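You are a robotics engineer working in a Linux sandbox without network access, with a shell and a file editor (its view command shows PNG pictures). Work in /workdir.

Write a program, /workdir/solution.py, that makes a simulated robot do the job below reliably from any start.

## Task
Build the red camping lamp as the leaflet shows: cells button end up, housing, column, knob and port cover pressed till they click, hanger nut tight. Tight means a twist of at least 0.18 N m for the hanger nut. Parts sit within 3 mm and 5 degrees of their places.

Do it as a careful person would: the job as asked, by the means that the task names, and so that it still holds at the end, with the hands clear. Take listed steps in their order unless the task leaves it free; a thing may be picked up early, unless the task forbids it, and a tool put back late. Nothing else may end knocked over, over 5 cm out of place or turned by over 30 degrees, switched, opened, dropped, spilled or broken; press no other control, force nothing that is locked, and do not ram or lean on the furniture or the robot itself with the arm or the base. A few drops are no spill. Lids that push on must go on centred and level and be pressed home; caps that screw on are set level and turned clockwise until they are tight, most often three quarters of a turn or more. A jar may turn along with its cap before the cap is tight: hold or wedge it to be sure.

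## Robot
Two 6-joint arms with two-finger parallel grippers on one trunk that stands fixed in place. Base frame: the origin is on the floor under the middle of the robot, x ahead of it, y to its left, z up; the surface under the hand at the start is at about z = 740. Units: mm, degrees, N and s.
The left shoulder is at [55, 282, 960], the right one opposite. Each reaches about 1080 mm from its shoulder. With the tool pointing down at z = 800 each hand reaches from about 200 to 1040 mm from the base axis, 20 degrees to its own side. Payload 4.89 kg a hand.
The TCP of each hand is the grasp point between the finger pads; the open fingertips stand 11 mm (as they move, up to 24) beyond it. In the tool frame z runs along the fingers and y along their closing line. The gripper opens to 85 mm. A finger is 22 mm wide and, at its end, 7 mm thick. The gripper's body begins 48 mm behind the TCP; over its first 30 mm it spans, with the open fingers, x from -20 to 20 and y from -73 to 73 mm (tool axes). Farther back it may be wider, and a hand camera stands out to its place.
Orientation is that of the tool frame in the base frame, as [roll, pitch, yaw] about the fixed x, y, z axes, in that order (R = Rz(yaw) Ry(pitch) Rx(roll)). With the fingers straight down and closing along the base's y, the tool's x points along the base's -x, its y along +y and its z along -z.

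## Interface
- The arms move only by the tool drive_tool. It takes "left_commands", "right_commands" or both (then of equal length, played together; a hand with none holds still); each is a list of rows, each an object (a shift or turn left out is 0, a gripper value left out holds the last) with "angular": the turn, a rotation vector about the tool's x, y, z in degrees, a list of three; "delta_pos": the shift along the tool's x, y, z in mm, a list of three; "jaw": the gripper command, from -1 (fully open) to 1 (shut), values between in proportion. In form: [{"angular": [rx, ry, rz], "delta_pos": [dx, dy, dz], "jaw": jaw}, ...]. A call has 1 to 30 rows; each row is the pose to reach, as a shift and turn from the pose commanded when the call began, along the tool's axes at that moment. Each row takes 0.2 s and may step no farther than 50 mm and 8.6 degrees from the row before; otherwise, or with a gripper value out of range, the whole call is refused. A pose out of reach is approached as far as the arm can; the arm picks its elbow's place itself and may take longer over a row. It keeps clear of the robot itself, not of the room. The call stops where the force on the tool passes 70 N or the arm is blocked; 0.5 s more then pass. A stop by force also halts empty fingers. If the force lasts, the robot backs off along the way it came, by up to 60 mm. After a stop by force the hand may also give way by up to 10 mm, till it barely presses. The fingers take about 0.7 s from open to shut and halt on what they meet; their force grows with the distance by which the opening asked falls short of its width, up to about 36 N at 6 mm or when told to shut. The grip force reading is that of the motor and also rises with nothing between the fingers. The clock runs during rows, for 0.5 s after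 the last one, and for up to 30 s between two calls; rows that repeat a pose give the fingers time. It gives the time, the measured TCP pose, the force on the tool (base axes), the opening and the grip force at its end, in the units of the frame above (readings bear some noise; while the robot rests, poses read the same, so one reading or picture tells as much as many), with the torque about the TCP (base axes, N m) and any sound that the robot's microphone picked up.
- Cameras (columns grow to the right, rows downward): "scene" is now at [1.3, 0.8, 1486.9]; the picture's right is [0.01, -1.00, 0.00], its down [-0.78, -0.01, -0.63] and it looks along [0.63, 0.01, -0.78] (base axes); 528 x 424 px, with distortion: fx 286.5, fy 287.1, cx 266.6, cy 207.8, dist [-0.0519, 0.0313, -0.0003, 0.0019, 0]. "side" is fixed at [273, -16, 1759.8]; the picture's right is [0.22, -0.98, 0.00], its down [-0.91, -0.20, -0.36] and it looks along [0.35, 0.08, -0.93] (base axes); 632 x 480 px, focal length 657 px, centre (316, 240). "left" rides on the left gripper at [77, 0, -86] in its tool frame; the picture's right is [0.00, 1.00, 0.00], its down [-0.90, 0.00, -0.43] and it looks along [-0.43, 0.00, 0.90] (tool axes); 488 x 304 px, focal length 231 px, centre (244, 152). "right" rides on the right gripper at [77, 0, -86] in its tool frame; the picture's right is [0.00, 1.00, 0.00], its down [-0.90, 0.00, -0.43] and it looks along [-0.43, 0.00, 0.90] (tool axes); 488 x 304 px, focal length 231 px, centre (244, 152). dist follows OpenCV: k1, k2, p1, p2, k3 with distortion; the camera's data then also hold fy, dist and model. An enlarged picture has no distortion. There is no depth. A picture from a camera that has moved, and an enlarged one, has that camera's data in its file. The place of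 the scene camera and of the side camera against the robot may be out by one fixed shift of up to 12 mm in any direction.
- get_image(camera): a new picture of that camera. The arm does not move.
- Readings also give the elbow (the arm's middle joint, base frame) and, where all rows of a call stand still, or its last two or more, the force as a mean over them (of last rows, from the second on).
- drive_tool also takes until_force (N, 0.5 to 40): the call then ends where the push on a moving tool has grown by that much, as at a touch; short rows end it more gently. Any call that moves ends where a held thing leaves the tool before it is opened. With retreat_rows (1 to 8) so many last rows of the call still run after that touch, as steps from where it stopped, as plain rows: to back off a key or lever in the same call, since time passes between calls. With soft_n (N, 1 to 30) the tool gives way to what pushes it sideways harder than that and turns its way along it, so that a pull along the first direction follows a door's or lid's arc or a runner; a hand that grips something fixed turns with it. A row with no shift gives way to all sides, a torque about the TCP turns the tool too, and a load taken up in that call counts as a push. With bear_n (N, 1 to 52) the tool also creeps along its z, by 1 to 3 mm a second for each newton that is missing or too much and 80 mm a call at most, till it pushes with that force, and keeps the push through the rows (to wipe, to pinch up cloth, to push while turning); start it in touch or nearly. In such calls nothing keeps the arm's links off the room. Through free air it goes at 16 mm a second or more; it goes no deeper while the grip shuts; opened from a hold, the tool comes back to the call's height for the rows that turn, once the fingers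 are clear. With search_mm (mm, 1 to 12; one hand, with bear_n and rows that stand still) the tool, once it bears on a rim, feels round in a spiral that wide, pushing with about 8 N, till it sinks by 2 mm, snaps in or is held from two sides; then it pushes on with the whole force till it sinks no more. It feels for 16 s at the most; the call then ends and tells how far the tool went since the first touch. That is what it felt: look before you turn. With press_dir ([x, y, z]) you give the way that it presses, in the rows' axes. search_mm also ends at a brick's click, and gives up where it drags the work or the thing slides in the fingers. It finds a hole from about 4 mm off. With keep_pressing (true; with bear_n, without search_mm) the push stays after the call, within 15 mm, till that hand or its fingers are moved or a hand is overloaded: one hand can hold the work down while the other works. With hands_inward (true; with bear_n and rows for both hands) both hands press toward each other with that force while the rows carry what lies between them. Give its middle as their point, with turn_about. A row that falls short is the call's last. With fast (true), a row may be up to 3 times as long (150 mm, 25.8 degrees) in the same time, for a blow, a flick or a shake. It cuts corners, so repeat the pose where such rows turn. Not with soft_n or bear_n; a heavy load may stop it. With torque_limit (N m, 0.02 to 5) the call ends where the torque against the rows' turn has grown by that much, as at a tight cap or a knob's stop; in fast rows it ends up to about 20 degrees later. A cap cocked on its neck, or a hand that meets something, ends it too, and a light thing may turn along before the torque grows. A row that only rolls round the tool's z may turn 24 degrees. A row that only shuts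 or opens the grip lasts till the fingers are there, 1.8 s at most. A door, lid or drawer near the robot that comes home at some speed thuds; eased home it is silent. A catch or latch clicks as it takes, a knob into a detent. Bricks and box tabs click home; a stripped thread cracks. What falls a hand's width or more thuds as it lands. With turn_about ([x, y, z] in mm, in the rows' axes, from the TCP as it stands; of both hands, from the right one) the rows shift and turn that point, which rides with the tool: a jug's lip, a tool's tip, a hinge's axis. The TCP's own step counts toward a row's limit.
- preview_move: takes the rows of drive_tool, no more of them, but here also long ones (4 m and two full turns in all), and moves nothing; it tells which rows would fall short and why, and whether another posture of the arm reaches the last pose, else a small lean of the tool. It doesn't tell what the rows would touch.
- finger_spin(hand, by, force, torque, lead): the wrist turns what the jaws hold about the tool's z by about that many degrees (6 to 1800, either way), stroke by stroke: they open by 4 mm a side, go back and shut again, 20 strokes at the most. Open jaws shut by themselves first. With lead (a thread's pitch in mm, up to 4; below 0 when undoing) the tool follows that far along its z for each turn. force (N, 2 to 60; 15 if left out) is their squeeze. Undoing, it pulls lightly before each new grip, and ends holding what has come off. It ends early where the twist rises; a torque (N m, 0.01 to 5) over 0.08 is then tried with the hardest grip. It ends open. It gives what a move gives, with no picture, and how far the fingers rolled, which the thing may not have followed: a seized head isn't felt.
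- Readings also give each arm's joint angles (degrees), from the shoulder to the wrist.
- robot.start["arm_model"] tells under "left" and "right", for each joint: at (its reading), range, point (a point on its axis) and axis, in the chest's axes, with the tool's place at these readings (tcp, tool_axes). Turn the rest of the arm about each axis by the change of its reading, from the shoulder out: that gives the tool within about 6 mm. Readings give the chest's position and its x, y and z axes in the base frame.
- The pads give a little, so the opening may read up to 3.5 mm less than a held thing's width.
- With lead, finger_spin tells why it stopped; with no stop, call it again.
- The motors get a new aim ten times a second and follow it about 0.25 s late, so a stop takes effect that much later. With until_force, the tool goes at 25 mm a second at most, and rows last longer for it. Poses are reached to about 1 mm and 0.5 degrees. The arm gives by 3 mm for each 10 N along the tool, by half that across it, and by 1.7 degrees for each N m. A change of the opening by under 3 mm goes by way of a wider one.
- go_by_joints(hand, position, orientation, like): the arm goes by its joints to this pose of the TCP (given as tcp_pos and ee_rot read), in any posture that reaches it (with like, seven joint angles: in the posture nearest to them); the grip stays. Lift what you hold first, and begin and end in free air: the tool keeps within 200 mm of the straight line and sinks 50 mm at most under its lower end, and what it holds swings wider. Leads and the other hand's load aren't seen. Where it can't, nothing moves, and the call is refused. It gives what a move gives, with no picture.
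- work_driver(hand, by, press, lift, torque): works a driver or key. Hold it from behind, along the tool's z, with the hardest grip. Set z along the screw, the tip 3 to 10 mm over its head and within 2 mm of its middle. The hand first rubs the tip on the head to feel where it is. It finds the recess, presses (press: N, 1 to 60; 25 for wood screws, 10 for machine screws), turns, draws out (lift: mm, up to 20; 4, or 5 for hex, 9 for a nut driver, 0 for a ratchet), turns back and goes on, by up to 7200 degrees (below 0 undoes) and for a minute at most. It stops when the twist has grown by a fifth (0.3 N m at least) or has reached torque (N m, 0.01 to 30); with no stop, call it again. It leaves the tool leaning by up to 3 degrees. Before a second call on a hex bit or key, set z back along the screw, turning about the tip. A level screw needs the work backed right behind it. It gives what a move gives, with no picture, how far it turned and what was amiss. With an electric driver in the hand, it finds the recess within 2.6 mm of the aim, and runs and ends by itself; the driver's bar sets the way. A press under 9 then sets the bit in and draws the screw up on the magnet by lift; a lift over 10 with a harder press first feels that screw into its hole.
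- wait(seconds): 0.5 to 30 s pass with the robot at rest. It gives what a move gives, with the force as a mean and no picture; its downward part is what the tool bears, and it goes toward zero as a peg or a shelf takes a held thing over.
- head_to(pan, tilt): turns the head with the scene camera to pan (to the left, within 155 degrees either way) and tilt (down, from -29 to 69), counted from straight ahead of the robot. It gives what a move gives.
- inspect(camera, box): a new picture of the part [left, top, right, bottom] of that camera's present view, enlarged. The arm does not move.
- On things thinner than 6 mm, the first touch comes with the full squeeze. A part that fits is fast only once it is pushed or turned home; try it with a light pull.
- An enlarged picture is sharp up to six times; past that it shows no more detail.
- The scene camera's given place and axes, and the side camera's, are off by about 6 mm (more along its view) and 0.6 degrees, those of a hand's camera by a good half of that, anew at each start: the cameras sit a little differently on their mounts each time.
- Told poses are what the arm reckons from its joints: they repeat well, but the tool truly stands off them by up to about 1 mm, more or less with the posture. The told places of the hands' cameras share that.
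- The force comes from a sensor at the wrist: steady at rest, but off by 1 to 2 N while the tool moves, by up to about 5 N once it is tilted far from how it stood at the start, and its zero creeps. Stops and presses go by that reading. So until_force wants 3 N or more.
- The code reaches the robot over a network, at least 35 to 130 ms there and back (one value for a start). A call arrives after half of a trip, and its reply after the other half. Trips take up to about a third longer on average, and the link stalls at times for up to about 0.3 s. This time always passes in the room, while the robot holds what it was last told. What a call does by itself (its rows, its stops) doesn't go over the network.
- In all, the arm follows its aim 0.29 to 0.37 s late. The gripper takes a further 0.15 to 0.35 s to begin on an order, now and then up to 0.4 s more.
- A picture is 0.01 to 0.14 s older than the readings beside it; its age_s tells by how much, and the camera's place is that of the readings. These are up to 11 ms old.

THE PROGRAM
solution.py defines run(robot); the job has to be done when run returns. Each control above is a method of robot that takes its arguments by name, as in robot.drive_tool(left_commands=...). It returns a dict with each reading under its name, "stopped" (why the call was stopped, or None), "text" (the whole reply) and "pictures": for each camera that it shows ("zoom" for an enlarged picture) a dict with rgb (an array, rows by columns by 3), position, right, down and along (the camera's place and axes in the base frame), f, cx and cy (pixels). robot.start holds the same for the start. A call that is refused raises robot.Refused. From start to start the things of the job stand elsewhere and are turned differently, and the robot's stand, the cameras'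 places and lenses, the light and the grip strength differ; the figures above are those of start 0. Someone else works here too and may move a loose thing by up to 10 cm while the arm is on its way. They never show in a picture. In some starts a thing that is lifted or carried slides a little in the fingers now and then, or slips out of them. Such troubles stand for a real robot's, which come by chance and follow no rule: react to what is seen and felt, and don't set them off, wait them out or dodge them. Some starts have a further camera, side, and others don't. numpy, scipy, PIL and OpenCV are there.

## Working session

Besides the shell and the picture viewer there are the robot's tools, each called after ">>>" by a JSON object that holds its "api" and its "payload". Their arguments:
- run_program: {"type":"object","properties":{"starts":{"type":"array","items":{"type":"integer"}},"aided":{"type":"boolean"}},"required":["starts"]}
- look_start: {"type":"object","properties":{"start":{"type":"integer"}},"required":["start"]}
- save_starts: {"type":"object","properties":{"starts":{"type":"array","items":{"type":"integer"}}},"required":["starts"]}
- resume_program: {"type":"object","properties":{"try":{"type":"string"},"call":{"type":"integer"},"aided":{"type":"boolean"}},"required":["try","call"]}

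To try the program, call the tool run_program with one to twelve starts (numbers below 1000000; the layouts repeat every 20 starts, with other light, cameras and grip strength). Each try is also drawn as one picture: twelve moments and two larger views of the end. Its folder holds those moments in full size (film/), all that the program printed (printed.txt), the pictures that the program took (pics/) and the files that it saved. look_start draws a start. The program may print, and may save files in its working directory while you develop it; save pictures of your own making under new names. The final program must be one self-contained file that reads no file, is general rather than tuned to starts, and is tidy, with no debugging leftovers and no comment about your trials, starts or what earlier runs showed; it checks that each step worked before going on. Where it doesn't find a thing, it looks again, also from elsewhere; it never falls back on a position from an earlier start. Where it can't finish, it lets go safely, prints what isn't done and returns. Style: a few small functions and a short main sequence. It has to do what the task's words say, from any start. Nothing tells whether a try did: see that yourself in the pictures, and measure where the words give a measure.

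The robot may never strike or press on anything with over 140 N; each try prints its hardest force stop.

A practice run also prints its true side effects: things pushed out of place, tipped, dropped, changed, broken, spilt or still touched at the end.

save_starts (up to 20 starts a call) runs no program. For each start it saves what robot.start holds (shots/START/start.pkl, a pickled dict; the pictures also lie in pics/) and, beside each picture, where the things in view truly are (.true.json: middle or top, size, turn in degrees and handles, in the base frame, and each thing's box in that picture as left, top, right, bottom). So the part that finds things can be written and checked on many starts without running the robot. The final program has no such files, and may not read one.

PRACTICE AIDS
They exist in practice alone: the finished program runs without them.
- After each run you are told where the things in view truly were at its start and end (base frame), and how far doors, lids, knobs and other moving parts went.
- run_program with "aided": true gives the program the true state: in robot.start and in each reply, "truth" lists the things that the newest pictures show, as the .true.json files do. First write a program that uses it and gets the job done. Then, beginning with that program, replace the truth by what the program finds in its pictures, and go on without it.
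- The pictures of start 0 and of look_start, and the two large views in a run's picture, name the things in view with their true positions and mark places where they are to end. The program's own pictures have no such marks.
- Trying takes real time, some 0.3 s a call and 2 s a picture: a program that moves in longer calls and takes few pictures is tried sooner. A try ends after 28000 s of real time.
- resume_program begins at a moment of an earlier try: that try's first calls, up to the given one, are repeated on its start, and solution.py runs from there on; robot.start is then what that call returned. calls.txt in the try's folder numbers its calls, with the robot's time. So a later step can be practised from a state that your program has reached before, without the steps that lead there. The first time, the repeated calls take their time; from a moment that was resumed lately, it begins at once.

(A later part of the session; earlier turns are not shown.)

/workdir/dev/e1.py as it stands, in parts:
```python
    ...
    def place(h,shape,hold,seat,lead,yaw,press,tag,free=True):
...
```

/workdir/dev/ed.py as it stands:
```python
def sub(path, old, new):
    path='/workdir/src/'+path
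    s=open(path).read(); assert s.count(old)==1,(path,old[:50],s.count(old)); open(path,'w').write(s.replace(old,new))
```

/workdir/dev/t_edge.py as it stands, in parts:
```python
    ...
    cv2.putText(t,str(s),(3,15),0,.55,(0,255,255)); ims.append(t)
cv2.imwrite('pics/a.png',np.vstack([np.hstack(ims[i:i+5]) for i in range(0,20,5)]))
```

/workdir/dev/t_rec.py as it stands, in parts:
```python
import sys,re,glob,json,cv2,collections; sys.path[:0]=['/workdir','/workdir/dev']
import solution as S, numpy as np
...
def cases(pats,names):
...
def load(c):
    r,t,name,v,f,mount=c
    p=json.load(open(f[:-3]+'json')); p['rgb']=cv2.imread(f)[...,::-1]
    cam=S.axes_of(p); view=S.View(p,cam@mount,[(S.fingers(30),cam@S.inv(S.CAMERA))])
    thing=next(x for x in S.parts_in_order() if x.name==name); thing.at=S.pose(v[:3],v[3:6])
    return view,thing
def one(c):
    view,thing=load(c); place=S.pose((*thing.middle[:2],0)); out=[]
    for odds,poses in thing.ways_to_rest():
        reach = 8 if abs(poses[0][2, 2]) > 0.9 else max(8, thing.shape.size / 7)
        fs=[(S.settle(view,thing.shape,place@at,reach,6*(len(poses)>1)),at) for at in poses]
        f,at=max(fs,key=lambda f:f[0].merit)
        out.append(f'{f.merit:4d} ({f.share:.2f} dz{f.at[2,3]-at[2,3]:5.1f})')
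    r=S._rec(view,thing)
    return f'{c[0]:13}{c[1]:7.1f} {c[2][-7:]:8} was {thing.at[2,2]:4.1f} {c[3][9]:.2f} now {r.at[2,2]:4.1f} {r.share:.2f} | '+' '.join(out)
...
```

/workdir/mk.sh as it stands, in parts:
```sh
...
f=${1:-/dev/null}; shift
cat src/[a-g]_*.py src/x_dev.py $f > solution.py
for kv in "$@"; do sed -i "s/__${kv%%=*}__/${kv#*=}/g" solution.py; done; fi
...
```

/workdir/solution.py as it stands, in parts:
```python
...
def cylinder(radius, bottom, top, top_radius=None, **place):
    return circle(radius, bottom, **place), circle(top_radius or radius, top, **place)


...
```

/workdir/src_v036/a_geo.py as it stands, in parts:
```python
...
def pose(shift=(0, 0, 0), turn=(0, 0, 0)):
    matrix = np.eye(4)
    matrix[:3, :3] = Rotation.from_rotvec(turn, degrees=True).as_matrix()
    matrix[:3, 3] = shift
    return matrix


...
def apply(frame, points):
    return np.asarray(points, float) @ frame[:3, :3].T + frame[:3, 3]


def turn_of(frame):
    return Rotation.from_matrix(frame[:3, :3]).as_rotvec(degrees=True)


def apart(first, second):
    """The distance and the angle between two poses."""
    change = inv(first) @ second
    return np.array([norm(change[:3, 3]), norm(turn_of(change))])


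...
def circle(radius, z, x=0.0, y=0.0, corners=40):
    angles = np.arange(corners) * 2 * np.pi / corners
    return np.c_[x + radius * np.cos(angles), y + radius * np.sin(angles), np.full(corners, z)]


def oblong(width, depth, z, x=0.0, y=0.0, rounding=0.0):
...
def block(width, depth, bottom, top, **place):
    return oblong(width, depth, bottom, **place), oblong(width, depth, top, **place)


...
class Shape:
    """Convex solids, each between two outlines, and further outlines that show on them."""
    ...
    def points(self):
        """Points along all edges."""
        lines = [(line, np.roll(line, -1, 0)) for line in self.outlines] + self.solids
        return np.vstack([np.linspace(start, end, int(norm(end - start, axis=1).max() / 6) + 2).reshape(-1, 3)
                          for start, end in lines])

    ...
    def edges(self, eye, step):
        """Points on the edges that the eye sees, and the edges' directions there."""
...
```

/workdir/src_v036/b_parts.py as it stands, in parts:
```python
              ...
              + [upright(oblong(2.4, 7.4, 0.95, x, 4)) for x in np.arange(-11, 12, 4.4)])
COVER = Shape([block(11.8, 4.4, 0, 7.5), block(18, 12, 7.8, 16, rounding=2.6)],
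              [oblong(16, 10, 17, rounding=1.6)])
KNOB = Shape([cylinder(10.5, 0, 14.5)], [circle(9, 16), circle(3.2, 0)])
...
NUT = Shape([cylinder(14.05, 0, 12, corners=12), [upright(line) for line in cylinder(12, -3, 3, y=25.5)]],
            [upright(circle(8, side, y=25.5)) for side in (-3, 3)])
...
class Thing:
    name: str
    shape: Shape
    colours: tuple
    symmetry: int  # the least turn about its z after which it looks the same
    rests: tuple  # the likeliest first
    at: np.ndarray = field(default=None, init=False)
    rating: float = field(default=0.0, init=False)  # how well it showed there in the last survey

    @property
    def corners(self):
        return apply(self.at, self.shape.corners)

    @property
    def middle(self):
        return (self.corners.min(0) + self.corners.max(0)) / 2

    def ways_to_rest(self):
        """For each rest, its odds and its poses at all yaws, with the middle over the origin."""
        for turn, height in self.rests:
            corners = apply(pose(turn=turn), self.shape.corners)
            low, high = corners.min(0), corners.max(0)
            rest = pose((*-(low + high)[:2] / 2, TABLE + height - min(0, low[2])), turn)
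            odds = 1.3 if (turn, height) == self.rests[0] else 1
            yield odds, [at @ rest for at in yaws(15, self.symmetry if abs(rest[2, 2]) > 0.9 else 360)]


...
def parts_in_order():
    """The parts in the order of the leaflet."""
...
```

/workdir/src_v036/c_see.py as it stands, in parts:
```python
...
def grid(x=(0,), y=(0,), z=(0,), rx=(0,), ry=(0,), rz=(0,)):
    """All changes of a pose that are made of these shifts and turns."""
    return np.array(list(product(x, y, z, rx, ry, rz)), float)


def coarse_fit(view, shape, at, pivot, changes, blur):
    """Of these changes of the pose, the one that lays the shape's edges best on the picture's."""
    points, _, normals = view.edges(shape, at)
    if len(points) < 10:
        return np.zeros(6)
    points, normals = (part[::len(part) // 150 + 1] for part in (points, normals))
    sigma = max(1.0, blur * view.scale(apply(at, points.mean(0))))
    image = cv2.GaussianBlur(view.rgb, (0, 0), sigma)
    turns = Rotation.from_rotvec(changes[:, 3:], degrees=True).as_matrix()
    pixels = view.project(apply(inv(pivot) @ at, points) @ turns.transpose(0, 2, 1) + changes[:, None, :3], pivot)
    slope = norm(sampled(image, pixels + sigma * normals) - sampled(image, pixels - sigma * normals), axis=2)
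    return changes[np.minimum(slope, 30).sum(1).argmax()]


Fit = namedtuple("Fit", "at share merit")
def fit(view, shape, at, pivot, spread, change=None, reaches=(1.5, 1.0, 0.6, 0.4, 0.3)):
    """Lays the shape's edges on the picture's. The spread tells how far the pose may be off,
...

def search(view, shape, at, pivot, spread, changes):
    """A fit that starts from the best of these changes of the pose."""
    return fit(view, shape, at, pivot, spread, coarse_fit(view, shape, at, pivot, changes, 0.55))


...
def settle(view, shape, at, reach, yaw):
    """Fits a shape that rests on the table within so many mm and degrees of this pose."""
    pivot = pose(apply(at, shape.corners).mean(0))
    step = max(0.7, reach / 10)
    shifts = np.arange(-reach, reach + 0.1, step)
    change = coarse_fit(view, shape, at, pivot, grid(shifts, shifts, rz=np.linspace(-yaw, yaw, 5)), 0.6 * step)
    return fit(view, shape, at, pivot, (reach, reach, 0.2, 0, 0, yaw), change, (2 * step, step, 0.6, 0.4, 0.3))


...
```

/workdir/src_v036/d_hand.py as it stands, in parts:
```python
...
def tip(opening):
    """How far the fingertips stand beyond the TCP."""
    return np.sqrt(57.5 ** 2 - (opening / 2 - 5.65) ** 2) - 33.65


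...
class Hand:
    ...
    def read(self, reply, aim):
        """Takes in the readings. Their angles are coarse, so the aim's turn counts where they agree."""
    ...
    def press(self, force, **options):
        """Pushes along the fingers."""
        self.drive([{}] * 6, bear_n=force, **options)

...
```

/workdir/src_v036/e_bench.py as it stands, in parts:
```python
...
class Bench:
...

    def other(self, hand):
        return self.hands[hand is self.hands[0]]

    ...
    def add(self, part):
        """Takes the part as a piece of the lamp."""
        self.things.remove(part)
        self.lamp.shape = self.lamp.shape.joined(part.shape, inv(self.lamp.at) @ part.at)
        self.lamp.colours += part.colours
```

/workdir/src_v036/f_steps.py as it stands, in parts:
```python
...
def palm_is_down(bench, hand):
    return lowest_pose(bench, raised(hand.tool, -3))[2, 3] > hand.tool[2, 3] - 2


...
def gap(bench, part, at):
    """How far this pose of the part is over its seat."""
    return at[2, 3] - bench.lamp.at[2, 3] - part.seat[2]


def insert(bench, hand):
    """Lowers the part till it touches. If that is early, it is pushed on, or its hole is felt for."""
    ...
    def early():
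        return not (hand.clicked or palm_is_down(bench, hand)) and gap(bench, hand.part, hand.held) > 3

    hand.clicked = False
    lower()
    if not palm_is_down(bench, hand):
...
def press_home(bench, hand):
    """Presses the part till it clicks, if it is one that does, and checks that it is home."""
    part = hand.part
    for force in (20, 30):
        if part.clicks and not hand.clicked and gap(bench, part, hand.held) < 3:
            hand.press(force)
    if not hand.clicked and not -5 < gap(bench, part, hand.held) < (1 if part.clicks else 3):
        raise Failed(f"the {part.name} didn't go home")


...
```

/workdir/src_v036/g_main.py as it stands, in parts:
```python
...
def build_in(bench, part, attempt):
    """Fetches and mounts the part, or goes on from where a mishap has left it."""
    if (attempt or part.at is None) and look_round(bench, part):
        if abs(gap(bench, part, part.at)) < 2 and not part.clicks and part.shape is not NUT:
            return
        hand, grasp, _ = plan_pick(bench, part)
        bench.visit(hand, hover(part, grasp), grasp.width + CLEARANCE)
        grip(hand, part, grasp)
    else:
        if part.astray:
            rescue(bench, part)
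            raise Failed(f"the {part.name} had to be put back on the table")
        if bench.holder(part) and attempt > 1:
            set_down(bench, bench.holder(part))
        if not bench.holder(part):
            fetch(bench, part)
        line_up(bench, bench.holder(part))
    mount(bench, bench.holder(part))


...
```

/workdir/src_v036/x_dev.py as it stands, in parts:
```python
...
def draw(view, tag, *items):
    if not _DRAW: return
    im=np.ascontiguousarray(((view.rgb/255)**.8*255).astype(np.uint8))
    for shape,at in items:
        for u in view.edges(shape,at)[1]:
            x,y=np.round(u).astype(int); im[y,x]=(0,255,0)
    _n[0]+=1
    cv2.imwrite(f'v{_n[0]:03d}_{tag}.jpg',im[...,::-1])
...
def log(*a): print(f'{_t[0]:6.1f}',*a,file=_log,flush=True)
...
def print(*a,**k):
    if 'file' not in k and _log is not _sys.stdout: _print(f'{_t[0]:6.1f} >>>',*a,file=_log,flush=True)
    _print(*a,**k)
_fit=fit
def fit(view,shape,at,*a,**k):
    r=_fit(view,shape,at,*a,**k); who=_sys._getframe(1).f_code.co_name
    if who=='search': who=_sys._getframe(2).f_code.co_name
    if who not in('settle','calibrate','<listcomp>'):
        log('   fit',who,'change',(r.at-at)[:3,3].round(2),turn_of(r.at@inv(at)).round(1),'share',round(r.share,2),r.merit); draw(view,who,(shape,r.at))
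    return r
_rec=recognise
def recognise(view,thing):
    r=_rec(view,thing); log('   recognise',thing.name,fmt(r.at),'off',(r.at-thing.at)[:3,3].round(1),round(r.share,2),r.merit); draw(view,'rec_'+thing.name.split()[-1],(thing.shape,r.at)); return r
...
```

```bash
cd /workdir; cat > dev/t_cov.py <<'E'
import sys; sys.path[:0]=['/workdir','/workdir/dev']
from t_rec import *
cs=[c for c in cases(['037_start15[34]','037_start17[34]','037_start155'],['cover'])]
ims=[]
for c in cs:
    view,thing=load(c); place=S.pose((*thing.middle[:2],0))
    k=1 if c[0][-1]=='4' else 2 if c[0][-1]=='3' else 0
    odds,poses=list(thing.ways_to_rest())[k]
    f=max((S.settle(view,thing.shape,place@at,8,6) for at in poses),key=lambda f:f.merit)
    im=np.ascontiguousarray(((view.rgb/255)**.8*255).astype(np.uint8))
    px=view.edges(thing.shape,f.at)[1]; mid=px.mean(0).astype(int)
    x0,y0=mid-80
    crop=cv2.resize(im[y0:y0+160,x0:x0+160],None,fx=3,fy=3,interpolation=cv2.INTER_CUBIC)
    for u in px: cv2.circle(crop,tuple(np.round((u-[x0,y0]+.5)*3-.5).astype(int).tolist()),1,(0,255,0),-1)
    ims.append(crop); print(c[0],f.share,f.merit)
ims+= [ims[0]*0]*(-len(ims)%4)
cv2.imwrite('pics/a.png',np.vstack([np.hstack(ims[i:i+4]) for i in range(0,len(ims),4)])[...,::-1])
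E
python3 dev/t_cov.py
```

```text
037_start153 0.7744107744107744 163
037_start154 0.734375 120
037_start154 0.671875 88
037_start155 0.9780701754385965 218
037_start173 0.7758007117437722 155
037_start173 0.785234899328859 170
037_start174 0.6756756756756757 91
```

View /workdir/pics/a.png

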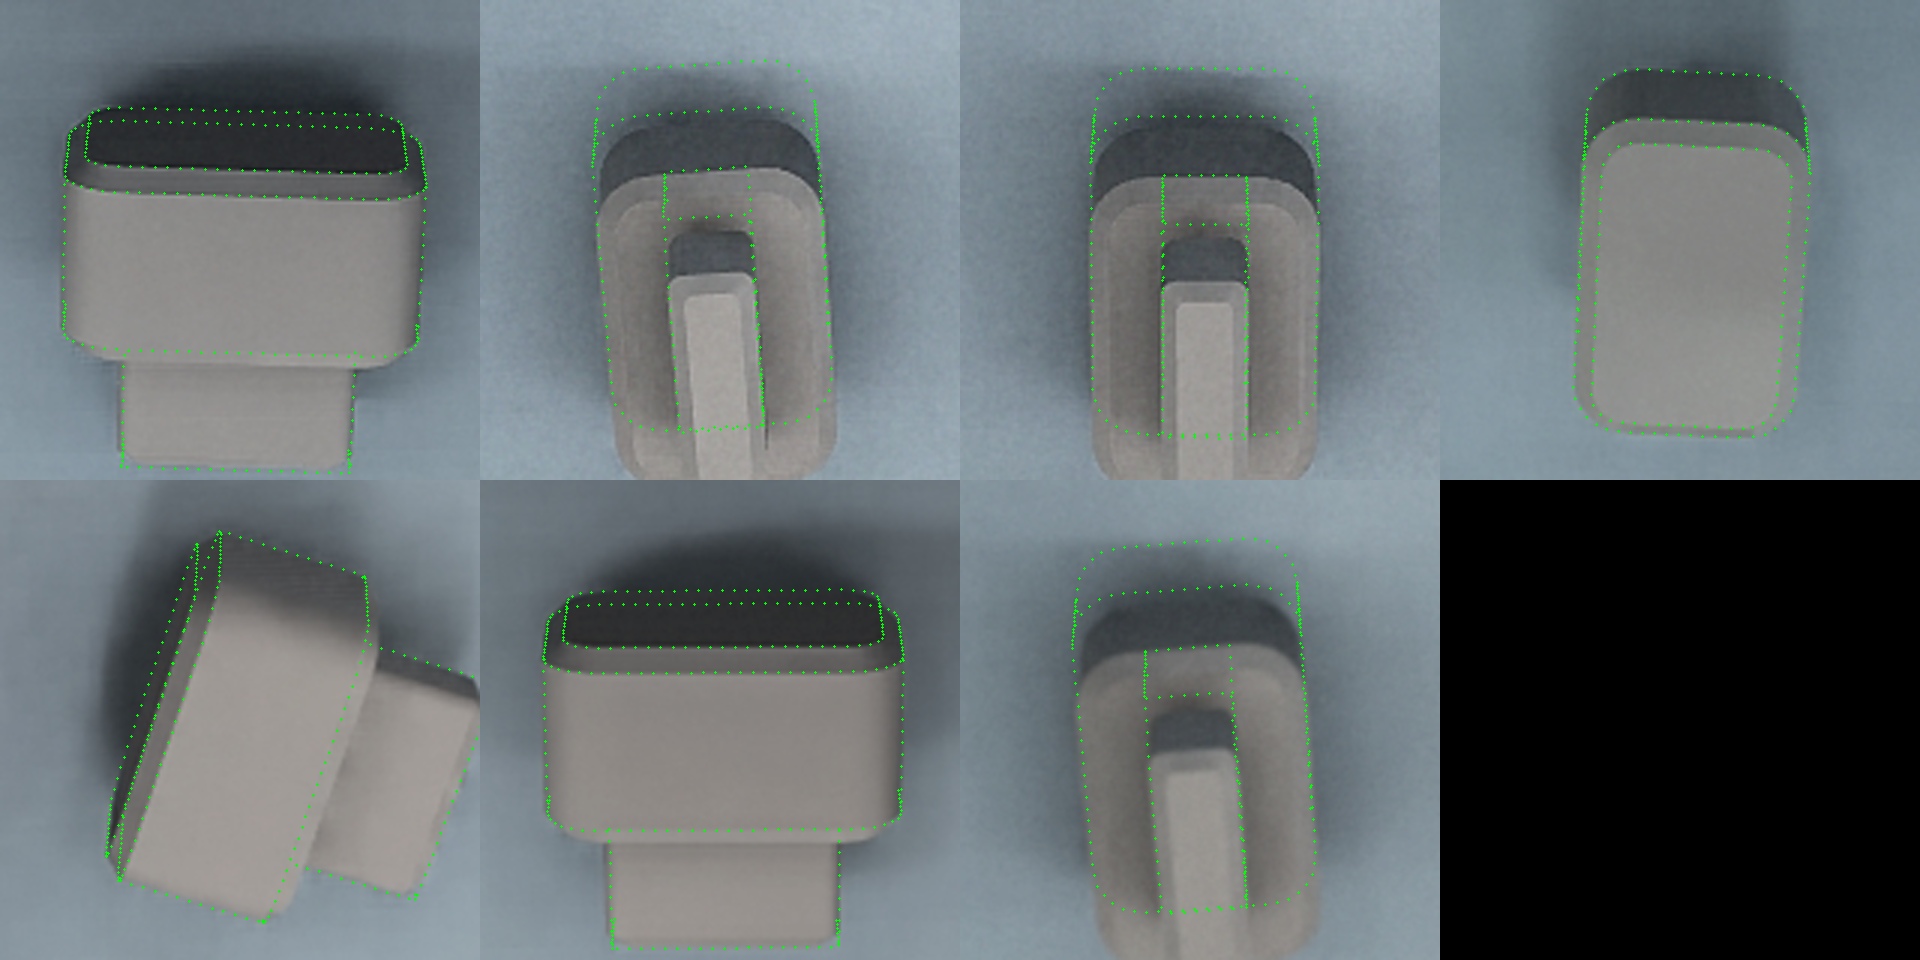

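```bash
cd /workdir; cat dev/ed.py; python3 - <<'E'
import sys; sys.path.insert(0,'/workdir/dev')
from ed import sub
sub('b_parts.py','''COVER = Shape([block(11.8, 4.4, 0, 7.5), block(18, 12, 7.8, 16, rounding=2.6)],
              [oblong(16, 10, 17, rounding=1.6)])''','''COVER = Shape([block(11.8, 4.4, 0.8, 7, rounding=1), block(18, 12, 8, 16, rounding=2.6)],
              [oblong(10.2, 2.8, 0), *block(16, 10, 7, 17, rounding=1.6)])''')
sub('b_parts.py','corners = apply(pose(turn=turn), self.shape.corners)\n            low, high = corners.min(0), corners.max(0)','points = apply(pose(turn=turn), self.shape.points)\n            low, high = points.min(0), points.max(0)')
E
./mk.sh; python3 dev/t_cov.py
```

```text
def sub(path, old, new):
    path='/workdir/src/'+path
    s=open(path).read(); assert s.count(old)==1,(path,old[:50],s.count(old)); open(path,'w').write(s.replace(old,new))
037_start153 0.7710144927536232 187
037_start154 0.6104972375690608 80
037_start154 0.9329608938547486 310
037_start155 0.9778761061946902 216
037_start173 0.672289156626506 143
037_start173 0.8075801749271136 211
037_start174 0.8575342465753425 261
```

View /workdir/pics/a.png

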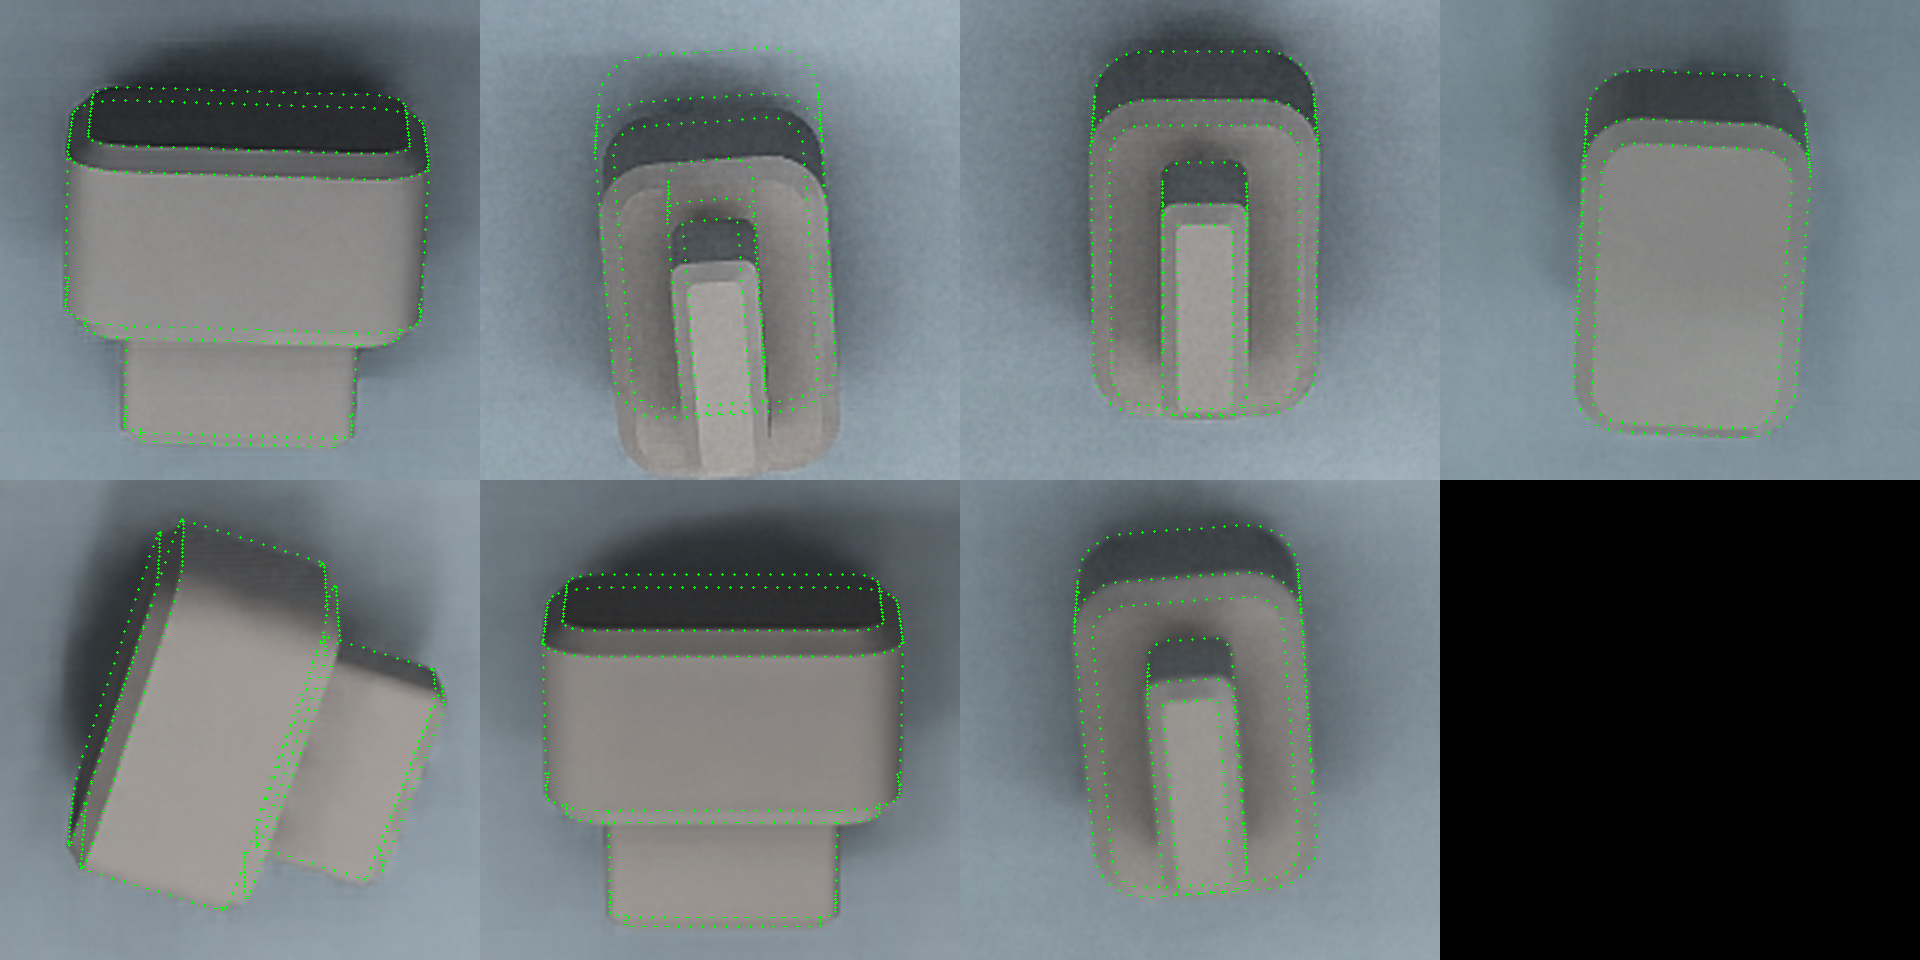

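```bash
cd /workdir; python3 - <<'E'
import sys; sys.path.insert(0,'/workdir/dev')
from ed import sub
sub('c_see.py','''def coarse_fit(view, shape, at, pivot, changes, blur):
    """Of these changes of the pose, the one that lays the shape's edges best on the picture's."""
    points, _, normals = view.edges(shape, at)
    if len(points) < 10:
        return np.zeros(6)
''','''def coarse_fits(view, shape, at, pivot, changes, blur):
    """Of these changes of the pose, a few unlike ones that lay the shape's edges best on the picture's."""
    points, _, normals = view.edges(shape, at)
    if len(points) < 10:
        return [np.zeros(6)]
''')
sub('c_see.py','''    return changes[np.minimum(slope, 30).sum(1).argmax()]
''','''    scores, peaks = np.minimum(slope, 30).sum(1), []
    fair = scores >= 0.85 * scores.max()
    while fair.any() and len(peaks) < 3:
        peaks.append(np.where(fair, scores, -1).argmax())
        fair &= norm(pixels - pixels[peaks[-1]], axis=2).mean(1) > 4 * sigma
    return changes[peaks]
''')
sub('c_see.py','''def search(view, shape, at, pivot, spread, changes):
    """A fit that starts from the best of these changes of the pose."""
    return fit(view, shape, at, pivot, spread, coarse_fit(view, shape, at, pivot, changes, 0.55))
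''','''def search(view, shape, at, pivot, spread, changes, blur=0.55, **options):
    """The best fit that starts from one of these changes of the pose."""
    fits = [fit(view, shape, at, pivot, spread, change, **options)
            for change in coarse_fits(view, shape, at, pivot, changes, blur)]
    return max(fits, key=lambda found: found.merit)
''')
sub('c_see.py','''    change = coarse_fit(view, shape, at, pivot, grid(shifts, shifts, rz=np.linspace(-yaw, yaw, 5)), 0.6 * step)
    return fit(view, shape, at, pivot, (reach, reach, 0.2, 0, 0, yaw), change, (2 * step, step, 0.6, 0.4, 0.3))
''','''    changes = grid(shifts, shifts, rz=np.unique(np.linspace(-yaw, yaw, 5)))
    found = search(view, shape, at, pivot, (reach, reach, 0.2, 0, 0, yaw), changes, 0.6 * step,
                   reaches=(2 * step, step, 0.6, 0.4, 0.3))
    return found if abs(found.at[2, 3] - at[2, 3]) < 3.5 else Fit(at, 0.0, -np.inf)
''')
sub('x_dev.py',"    if who=='search': who=_sys._getframe(2).f_code.co_name\n    if who not in('settle','calibrate','<listcomp>'):","    if who in('check_hold','check_lamp'):")
sub('x_dev.py',"_rec=recognise\n","""_search=search
def search(view,shape,at,*a,**k):
    r=_search(view,shape,at,*a,**k); who=_sys._getframe(1).f_code.co_name
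    if who not in('settle','calibrate','<listcomp>'):
        log('   fit',who,'change',(r.at-at)[:3,3].round(2),turn_of(r.at@inv(at)).round(1),'share',round(r.share,2),r.merit); draw(view,who,(shape,r.at))
    return r
_rec=recognise
""")
E
./mk.sh; python3 --version; time python3 dev/t_cov.py; sed -i 's/{f.merit:4d}/{f.merit:4.0f}/' dev/t_rec.py; time python3 dev/t_rec.py '035_start91,037_*' cover
```

```text
Python 3.13.15
037_start153 0.7710144927536232 187
037_start154 0.9141274238227147 299
037_start154 0.935933147632312 313
037_start155 0.9778761061946902 216
037_start173 0.6956521739130435 162
037_start173 0.8075801749271136 211
037_start174 0.8657534246575342 267
035_start91    179.9 t cover  was  1.0 0.96 now  1.0 0.96 |  212 (0.96 dz  0.1)  -26 (0.46 dz  0.0)  -34 (0.46 dz  0.0)    5 (0.51 dz  0.0)
035_start91    243.9 t cover  was  1.0 0.63 now  0.0 0.66 |   59 (0.63 dz  0.0)  -80 (0.39 dz  0.0)  126 (0.66 dz  0.0)   43 (0.56 dz -0.0)
035_start91    249.5 t cover  was  0.0 0.72 now -0.0 0.76 |   42 (0.60 dz  0.0)  -53 (0.43 dz -0.0)  231 (0.76 dz  0.1)  186 (0.71 dz -0.0)
035_start91    256.9 t cover  was  0.0 0.78 now  0.0 0.81 |   77 (0.67 dz -3.3)  -30 (0.46 dz  0.0)  237 (0.81 dz  0.1)  -22 (0.47 dz -0.0)
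035_start91    396.6 t cover  was  0.0 0.70 now  0.0 0.82 |   38 (0.58 dz  0.0)  -95 (0.37 dz -0.0)  223 (0.82 dz  0.1)  -14 (0.48 dz -0.0)
035_start91    402.0 t cover  was -0.0 0.75 now  0.0 0.85 |   -3 (0.49 dz -0.0)  -75 (0.40 dz  0.0)  264 (0.85 dz  0.1)  -18 (0.47 dz -0.0)
037_start153   185.0 t cover  was  0.0 0.77 now -0.0 0.77 |  109 (0.73 dz -0.2)  -40 (0.45 dz -0.0)  187 (0.77 dz  0.1)    7 (0.51 dz -0.0)
037_start154   171.9 t cover  was  1.0 0.88 now -1.0 0.91 |   71 (0.65 dz -0.1)  299 (0.91 dz  0.0)   57 (0.56 dz -0.0)   99 (0.61 dz -0.0)
037_start154   176.5 t cover  was  1.0 0.90 now -1.0 0.94 |   53 (0.61 dz -0.0)  313 (0.94 dz  0.0)   26 (0.53 dz -0.0)  121 (0.63 dz  0.0)
037_start155   160.1 t cover  was  1.0 0.98 now  1.0 0.98 |  216 (0.98 dz  0.1)  -36 (0.45 dz  0.1)  -60 (0.43 dz  0.0)  -37 (0.46 dz -0.0)
037_start156   197.1 t cover  was  1.0 0.95 now  1.0 0.96 |  210 (0.96 dz  0.1)  -91 (0.36 dz -0.0)  -61 (0.41 dz -0.0)  -50 (0.42 dz  0.0)
037_start156   202.7 t cover  was  1.0 0.97 now  1.0 0.99 |  213 (0.99 dz  0.1)  -62 (0.41 dz  0.0)  -83 (0.36 dz -0.0)   -7 (0.49 dz  0.0)
037_start156   223.3 t cover  was  1.0 0.96 now  1.0 0.95 |  195 (0.95 dz  0.1)  -66 (0.41 dz  0.0)  -88 (0.40 dz -0.0)  -46 (0.42 dz  0.0)
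037_start157   174.7 t cover  was  1.0 1.00 now  1.0 0.99 |  224 (0.99 dz  0.0)  -17 (0.48 dz  0.1)  -70 (0.42 dz  0.0)    2 (0.50 dz  0.1)
037_start158   209.3 t cover  was  1.0 0.94 now  1.0 0.95 |  204 (0.95 dz  0.1) -130 (0.32 dz  0.0) -115 (0.37 dz -0.0)  -24 (0.46 dz -0.0)
037_start165   217.6 t cover  was  1.0 0.94 now  1.0 0.94 |  203 (0.94 dz  0.1) -104 (0.35 dz  0.0)  -30 (0.47 dz  0.0)   -7 (0.49 dz  0.0)
037_start173   187.5 t cover  was -0.0 0.78 now -0.0 0.70 |   39 (0.58 dz -0.0) -116 (0.34 dz -0.0)  162 (0.70 dz  0.1)    3 (0.50 dz  0.0)
037_start173   194.2 t cover  was  0.0 0.78 now -0.0 0.81 |    9 (0.52 dz -0.0)  -37 (0.45 dz  0.0)  211 (0.81 dz  0.1)   -8 (0.49 dz -0.0)
037_start174   175.3 t cover  was -1.0 0.92 now -1.0 0.87 |   71 (0.65 dz -0.1)  267 (0.87 dz  0.0)   -4 (0.50 dz -0.0)   70 (0.58 dz -0.0)
037_start178   204.0 t cover  was  1.0 0.96 now  1.0 0.95 |  204 (0.95 dz  0.0)  -33 (0.45 dz  0.0)  -75 (0.42 dz  0.0)  -34 (0.46 dz  0.0)
real	0m14.570s
user	0m12.441s
sys	0m1.282s

real	3m7.120s
user	4m26.741s
sys	0m28.254s
```

```bash
cd /workdir; python3 - <<'E'
import sys; sys.path.insert(0,'/workdir/dev')
from ed import sub
sub('c_see.py','at[2, 3]) < 3.5 else','at[2, 3]) < 4 else')
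sub('e_bench.py','''    def other(self, hand):''','''    @property
    def clicked(self):
        """Whether the part that is next in turn has been heard to click."""
        return any(hand.clicked for hand in self.hands)

    def other(self, hand):''')
sub('e_bench.py','''        self.lamp.colours += part.colours
''','''        self.lamp.colours += part.colours
        for hand in self.hands:
            hand.clicked = False
''')
sub('f_steps.py','''        return not (hand.clicked or palm_is_down(bench, hand)) and gap(bench, hand.part, hand.held) > 3

    hand.clicked = False
''','''        return not (bench.clicked or palm_is_down(bench, hand)) and gap(bench, hand.part, hand.held) > 3

''')
sub('f_steps.py','''        if part.clicks and not hand.clicked and gap(bench, part, hand.held) < 3:
            hand.press(force)
    if not hand.clicked and not -5 < gap(bench, part, hand.held) < (1 if part.clicks else 3):
''','''        if part.clicks and not bench.clicked and gap(bench, part, hand.held) < 3:
            hand.press(force)
    if not (bench.clicked if part.clicks else -5 < gap(bench, part, hand.held) < 3):
''')
sub('g_main.py','''< 2 and not part.clicks and part.shape is not NUT:''','''< 2 and part.clicks == bench.clicked and part.shape is not NUT:''')
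E
./mk.sh; cat > dev/t_hold2.py <<'E'
import sys; sys.path[:0]=['/workdir','/workdir/dev']
from t_hold import *
from multiprocessing import Pool
S._DRAW=False; S.log=lambda *a:None
def one(c):
    r,n,h,view,w=c
    shape=next(x for x in S.parts_in_order() if x.name==n).shape
    pivot=S.pose((0,0,S.tip(w)-5))
    kept=S._fit(view,shape,h,pivot,(0.4,0.3,0.5,0.3,0.5,0.5))
    slid=S._search(view,shape,h,pivot,(3,0.3,3,0.5,4,2),S.grid(x=range(-5,6),z=range(-4,11),ry=range(-12,13,2)))
    return r,n,kept.share,slid.share,S.apart(kept.at,slid.at)
if __name__=='__main__':
    d=collections.defaultdict(list)
    with Pool() as P:
        for r,n,k,s,a in P.imap(one,cases(sys.argv[1])):
            d[n].append((k,s-k))
            if s-k>.04: print(r,n,round(k,2),round(s,2),a.round(1))
    for n,v in d.items(): v=np.array(v); print(f'{n:12}',len(v),'kept min',v[:,0].min().round(2),'median',np.median(v[:,0]).round(2),'slid-kept max',v[:,1].max().round(2))
E
time python3 dev/t_hold2.py '03[5-7]_*'
```

```text
035_start84 column 0.65 0.72 [1.9 1.7]
035_start84 ring 0.57 0.92 [0.2 3.4]
035_start84 ring 0.61 0.92 [0.7 4.2]
035_start87 ring 0.5 0.6 [2.1 1.7]
035_start99 ring 0.59 0.86 [0.6 3.6]
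036_start140 column 0.63 0.77 [1.3 2. ]
037_start156 column 0.64 0.71 [1.1 2.1]
037_start174 column 0.66 0.73 [1.9 1.5]
first cell   24 kept min 0.82 median 0.87 slid-kept max 0.03
second cell  24 kept min 0.77 median 0.86 slid-kept max 0.02
board        24 kept min 0.78 median 0.8 slid-kept max 0.03
port cover   24 kept min 0.71 median 0.95 slid-kept max 0.02
knob         24 kept min 0.92 median 0.96 slid-kept max 0.01
housing      24 kept min 0.71 median 0.84 slid-kept max 0.02
column       24 kept min 0.63 median 0.73 slid-kept max 0.14
ring         25 kept min 0.5 median 0.88 slid-kept max 0.35
cone         24 kept min 0.91 median 0.95 slid-kept max 0.01
diffuser     24 kept min 0.87 median 0.93 slid-kept max 0.01
hood         24 kept min 0.8 median 0.86 slid-kept max 0.02
nut          24 kept min 0.74 median 0.81 slid-kept max 0.02
real	0m17.701s
user	0m26.317s
sys	0m2.648s
```

```bash
cd /workdir; cat > dev/t_hold3.py <<'E'
import sys; sys.path[:0]=['/workdir','/workdir/dev']
from t_hold import *
S._DRAW=False; S.log=lambda *a:None
ims=[]
for r,n,h,view,w in cases('03[5-7]_*'):
    if n!='column': continue
    shape=S.COLUMN; pivot=S.pose((0,0,S.tip(w)-5))
    kept=S._fit(view,shape,h,pivot,(0.4,0.3,0.5,0.3,0.5,0.5))
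    slid=S._search(view,shape,h,pivot,(3,0.3,3,0.5,4,2),S.grid(x=range(-5,6),z=range(-4,11),ry=range(-12,13,2)))
    L=open(f'/workdir/runs/{r}/log.txt').read().split('\n'); i=next(i for i,l in enumerate(L) if 'lined up column' in l)
    print(r,'kept',round(kept.share,2),kept.at[:3,3].round(1),np.degrees(kept.at[:2,2]).round(1),'slid',round(slid.share,2),slid.at[:3,3].round(1),np.degrees(slid.at[:2,2]).round(1),[re.search(r'F \[.*?\]',x)[0] for x in L[i+1:i+6] if 'press {' in x])
    if slid.share-kept.share>.06:
        for f in (kept,slid):
            im=np.ascontiguousarray(((view.rgb/255)**.7*255).astype(np.uint8))[:,124:364]
            im=cv2.resize(im,None,fx=2,fy=2,interpolation=cv2.INTER_CUBIC)
            for u in view.edges(shape,f.at)[1]: cv2.circle(im,tuple(np.round((u-[124,0]+.5)*2-.5).astype(int).tolist()),1,(0,255,0),-1)
            ims.append(im)
ims=ims[:4]
cv2.imwrite('pics/a.png',np.hstack(ims)[...,::-1])
E
python3 dev/t_hold3.py
```

```text
035_start84 kept 0.65 [ 0.4  0.4 81.9] [ 0.  -0.3] slid 0.72 [ 0.9  0.3 80.1] [ 1.4 -0.2] ['F [-2.2 -1.7 11. ]']
035_start86 kept 0.72 [ 0.2  0.3 81.5] [-0.1 -0.1] slid 0.68 [-0.6  0.3 83.9] [-0.6 -0.1] ['F [-0.3 -0.9 10. ]']
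035_start87 kept 0.69 [-0.7 -0.  84.8] [-1.2  0.1] slid 0.7 [ 0.3 -0.2 80.8] [1.4 0.2] ['F [-0.8  2.   9.2]']
035_start91 kept 0.76 [ 1.  -0.3 78.6] [0.4 0.2] slid 0.77 [ 1.1 -0.3 78.4] [0.5 0.2] ['F [-1.9 -3.8  9.1]']
035_start92 kept 0.73 [ 0.4  0.4 80.8] [-0.1 -0.2] slid 0.75 [ 0.7  0.4 80. ] [ 0.1 -0.3] ['F [0.9 1.7 9.5]']
035_start99 kept 0.7 [-0.7  0.5 81.5] [ 0.5 -0.5] slid 0.7 [-1.5  0.9 84.2] [-1.  -0.6] ['F [-2.2 -1.8  9. ]']
036_start140 kept 0.63 [ 0.5 -0.1 81.4] [-0.4  0.1] slid 0.77 [ 0.7 -0.1 80.1] [1.3 0.1] ['F [-1.8  2.2  9.3]']
036_start141 kept 0.72 [-0.1  0.3 81. ] [-0.  -0.2] slid 0.74 [ 0.   0.3 79.9] [ 1.7 -0.2] ['F [-1.  -1.8  9.7]']
036_start142 kept 0.74 [ 0.3 -0.1 81.6] [0.3 0.1] slid 0.76 [ 0.9 -0.2 79.4] [1.7 0.1] ['F [-1.3 -0.3 10. ]']
036_start143 kept 0.76 [-0.  -0.1 81.9] [0.6 0.1] slid 0.64 [-0.2 -0.2 81.1] [3.  0.1] ['F [-1.7 -1.   9.1]']
036_start145 kept 0.75 [-0.5 -0.3 82.5] [1.1 0.3] slid 0.74 [-0.7 -0.4 82.1] [2.8 0.3] ['F [-1.   1.9  8.8]']
036_start148 kept 0.74 [ 1.   0.2 81.6] [ 0.1 -0.2] slid 0.73 [ 1.3  0.1 80.1] [ 1.2 -0.2] ['F [-2.6 -1.7 10.4]']
036_start149 kept 0.72 [ 1.   0.3 82.4] [-0.2 -0.3] slid 0.75 [ 0.7  0.3 83.1] [ 0.2 -0.3] ['F [-1.1 -1.9 10.3]']
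036_start150 kept 0.73 [ 0.8  0.6 81.6] [-0.3 -0.5] slid 0.7 [ 0.8  0.6 81.5] [-0.2 -0.5] ['F [-2.6 -0.6  9.8]']
037_start153 kept 0.76 [-0.1 -0.1 82.5] [0.3 0.1] slid 0.76 [ 0.1 -0.2 81.6] [0.9 0.1] ['F [-3.4 -1.  10. ]']
037_start154 kept 0.74 [-0.4  0.7 82.5] [-0.9 -0.7] slid 0.75 [-0.7  0.7 83.5] [-1.1 -0.7] ['F [2.8 3.  8.7]']
037_start155 kept 0.72 [ 0.1  0.7 82.1] [ 0.  -0.5] slid 0.76 [ 0.3  0.6 81.1] [ 1.  -0.5] ['F [-1.3 -1.3  8.3]']
037_start156 kept 0.64 [ 0.4 -0.1 82.3] [-0.3  0.2] slid 0.71 [ 0.5 -0.2 81.2] [1.5 0.2] ['F [-1.2  1.5 10. ]']
037_start157 kept 0.73 [ 0.2  0.2 84.7] [-1.  -0.1] slid 0.73 [ 0.2  0.2 84.8] [-1.  -0.1] ['F [-1.7  0.7 11.1]']
037_start158 kept 0.79 [-0.6  0.1 80.5] [0.6 0. ] slid 0.73 [-0.3  0.  79.5] [0.9 0.1] ['F [-1.9  0.   9.5]']
037_start165 kept 0.73 [ 0.5  0.1 81.3] [ 0.2 -0.1] slid 0.76 [ 0.2  0.1 81.4] [ 1.2 -0.1] ['F [-0.8  1.   8.6]']
037_start173 kept 0.7 [ 0.6  0.3 80.9] [-0.1 -0.2] slid 0.73 [ 0.4  0.2 80.6] [ 1.3 -0.2] ['F [1.3 2.4 9.1]']
037_start174 kept 0.66 [-0.5  0.3 82.8] [ 0.4 -0.2] slid 0.73 [-0.   0.2 81. ] [ 1.5 -0.2] ['F [-1.1 -0.2  9.6]']
037_start178 kept 0.75 [ 0.8 -0.1 81.6] [0.2 0.1] slid 0.76 [ 1.3 -0.2 79.7] [1.3 0.1] ['F [-2.  -0.8  8.9]']
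```

View /workdir/pics/a.png

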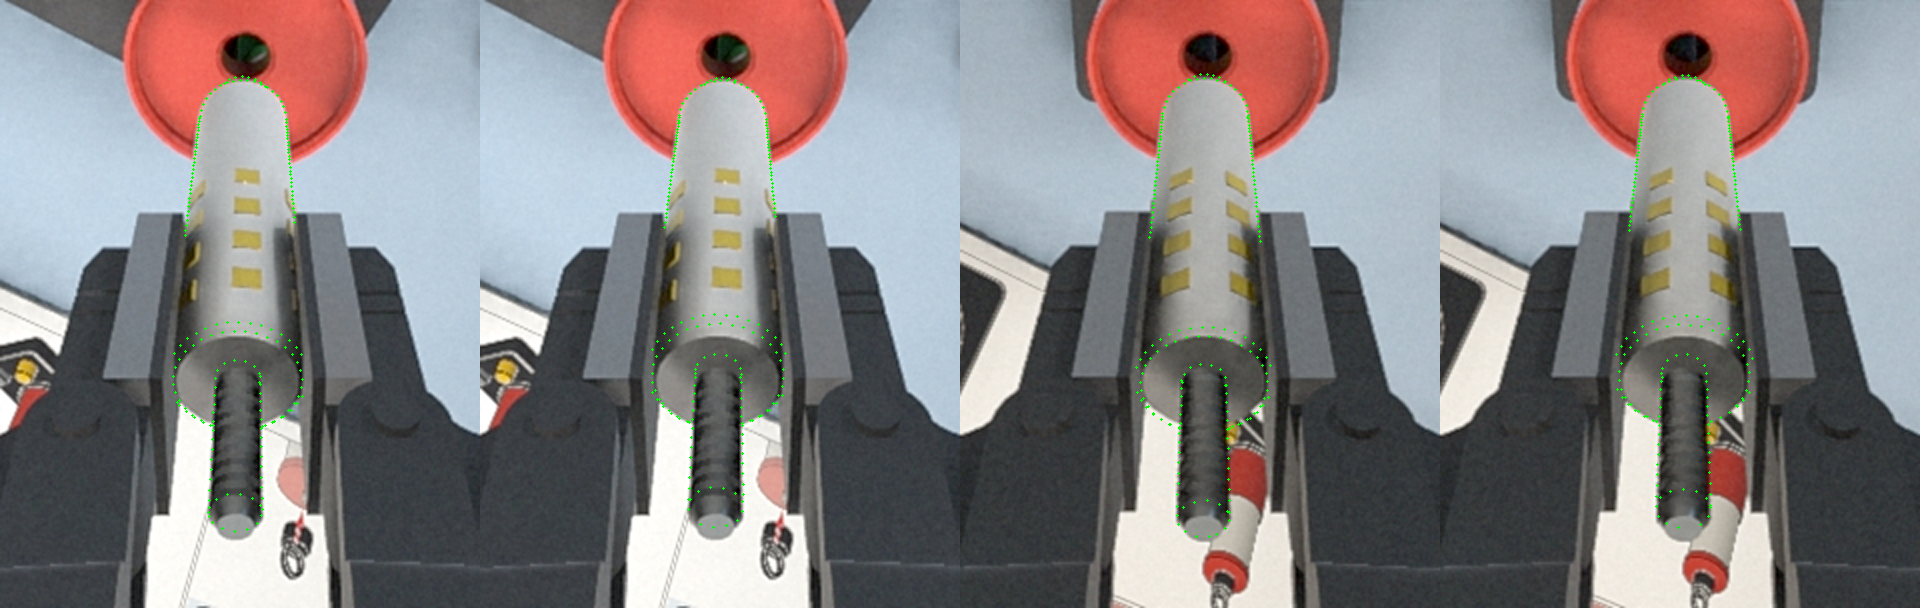

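```bash
cd /workdir; cat > dev/t_col.py <<'E'
import sys; sys.path[:0]=['/workdir','/workdir/dev']
from t_hold import *
from solution import Shape,cylinder,circle
S._DRAW=False; S.log=lambda *a:None
cs=[c for c in cases('03[5-7]_*') if c[1]=='column'][::2]
def shape(p):
    return Shape([cylinder(5.9,0,9),cylinder(p['r'],p['lo'],p['top']),cylinder(p['sr'],p['mz'],p['st'],corners=16)],[circle(p['mr'],p['mz']),circle(p['er'],p['ez'],corners=16)])
def score(p,v=False):
    sh=shape(p); out=[]
    for r,n,h,view,w in cs:
        f=S._fit(view,sh,h,S.pose((0,0,S.tip(w)-5)),(0.6,0.3,0.7,0.3,0.7,0.5)); out.append(f.share)
        if v: print(r,round(f.share,2),f.at[:3,3].round(1),np.degrees(f.at[:2,2]).round(1))
    return np.mean(out)
p=dict(r=8.95,lo=9,top=84.2,sr=2.9,st=103.5,mr=8.2,mz=85,er=2,ez=105)
b=score(p); print(b)
for it in range(3):
    for k in p:
        for d in ((-.2,.2) if k in('r','sr','mr','er') else (-.5,.5,-1,1)):
            q={**p,k:round(p[k]+d,2)}; s=score(q)
            if s>b+.003: p,b=q,s
    print(round(b,3),p)
score(p,1)
E
time python3 dev/t_col.py
```

```text
0.7073605263928161
0.787 {'r': 9.15, 'lo': 8.5, 'top': 83.7, 'sr': 2.9, 'st': 103.5, 'mr': 8.0, 'mz': 83.5, 'er': 2, 'ez': 105}
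0.802 {'r': 9.15, 'lo': 8.5, 'top': 83.7, 'sr': 2.9, 'st': 103.5, 'mr': 8.0, 'mz': 84.0, 'er': 2, 'ez': 105}
0.842 {'r': 9.15, 'lo': 8.5, 'top': 82.2, 'sr': 3.1, 'st': 103.5, 'mr': 8.0, 'mz': 84.0, 'er': 2, 'ez': 105}
035_start84 0.8 [ 0.1  0.3 81.8] [-0.5 -0.3]
035_start87 0.82 [-0.7 -0.2 83.3] [-1.1  0.2]
035_start92 0.85 [-0.2  0.3 81.2] [-0.3 -0.2]
036_start140 0.87 [ 0.1 -0.1 81.2] [-0.5  0.1]
036_start142 0.84 [-0.  -0.2 81.4] [-0.3  0.2]
036_start145 0.87 [-0.7 -0.3 82.6] [0.1 0.3]
036_start149 0.89 [ 0.3  0.3 83.2] [-0.5 -0.3]
037_start153 0.83 [-0.4 -0.2 82.4] [-0.7  0.1]
037_start155 0.87 [-0.3  0.6 82.6] [-0.8 -0.5]
037_start157 0.82 [ 0.2  0.1 83.5] [-1. -0.]
037_start165 0.84 [-0.2  0.  82. ] [-0.2 -0.1]
037_start174 0.8 [-0.7  0.2 82.7] [-0.5 -0.1]
real	0m16.542s
user	0m15.807s
sys	0m0.242s
```

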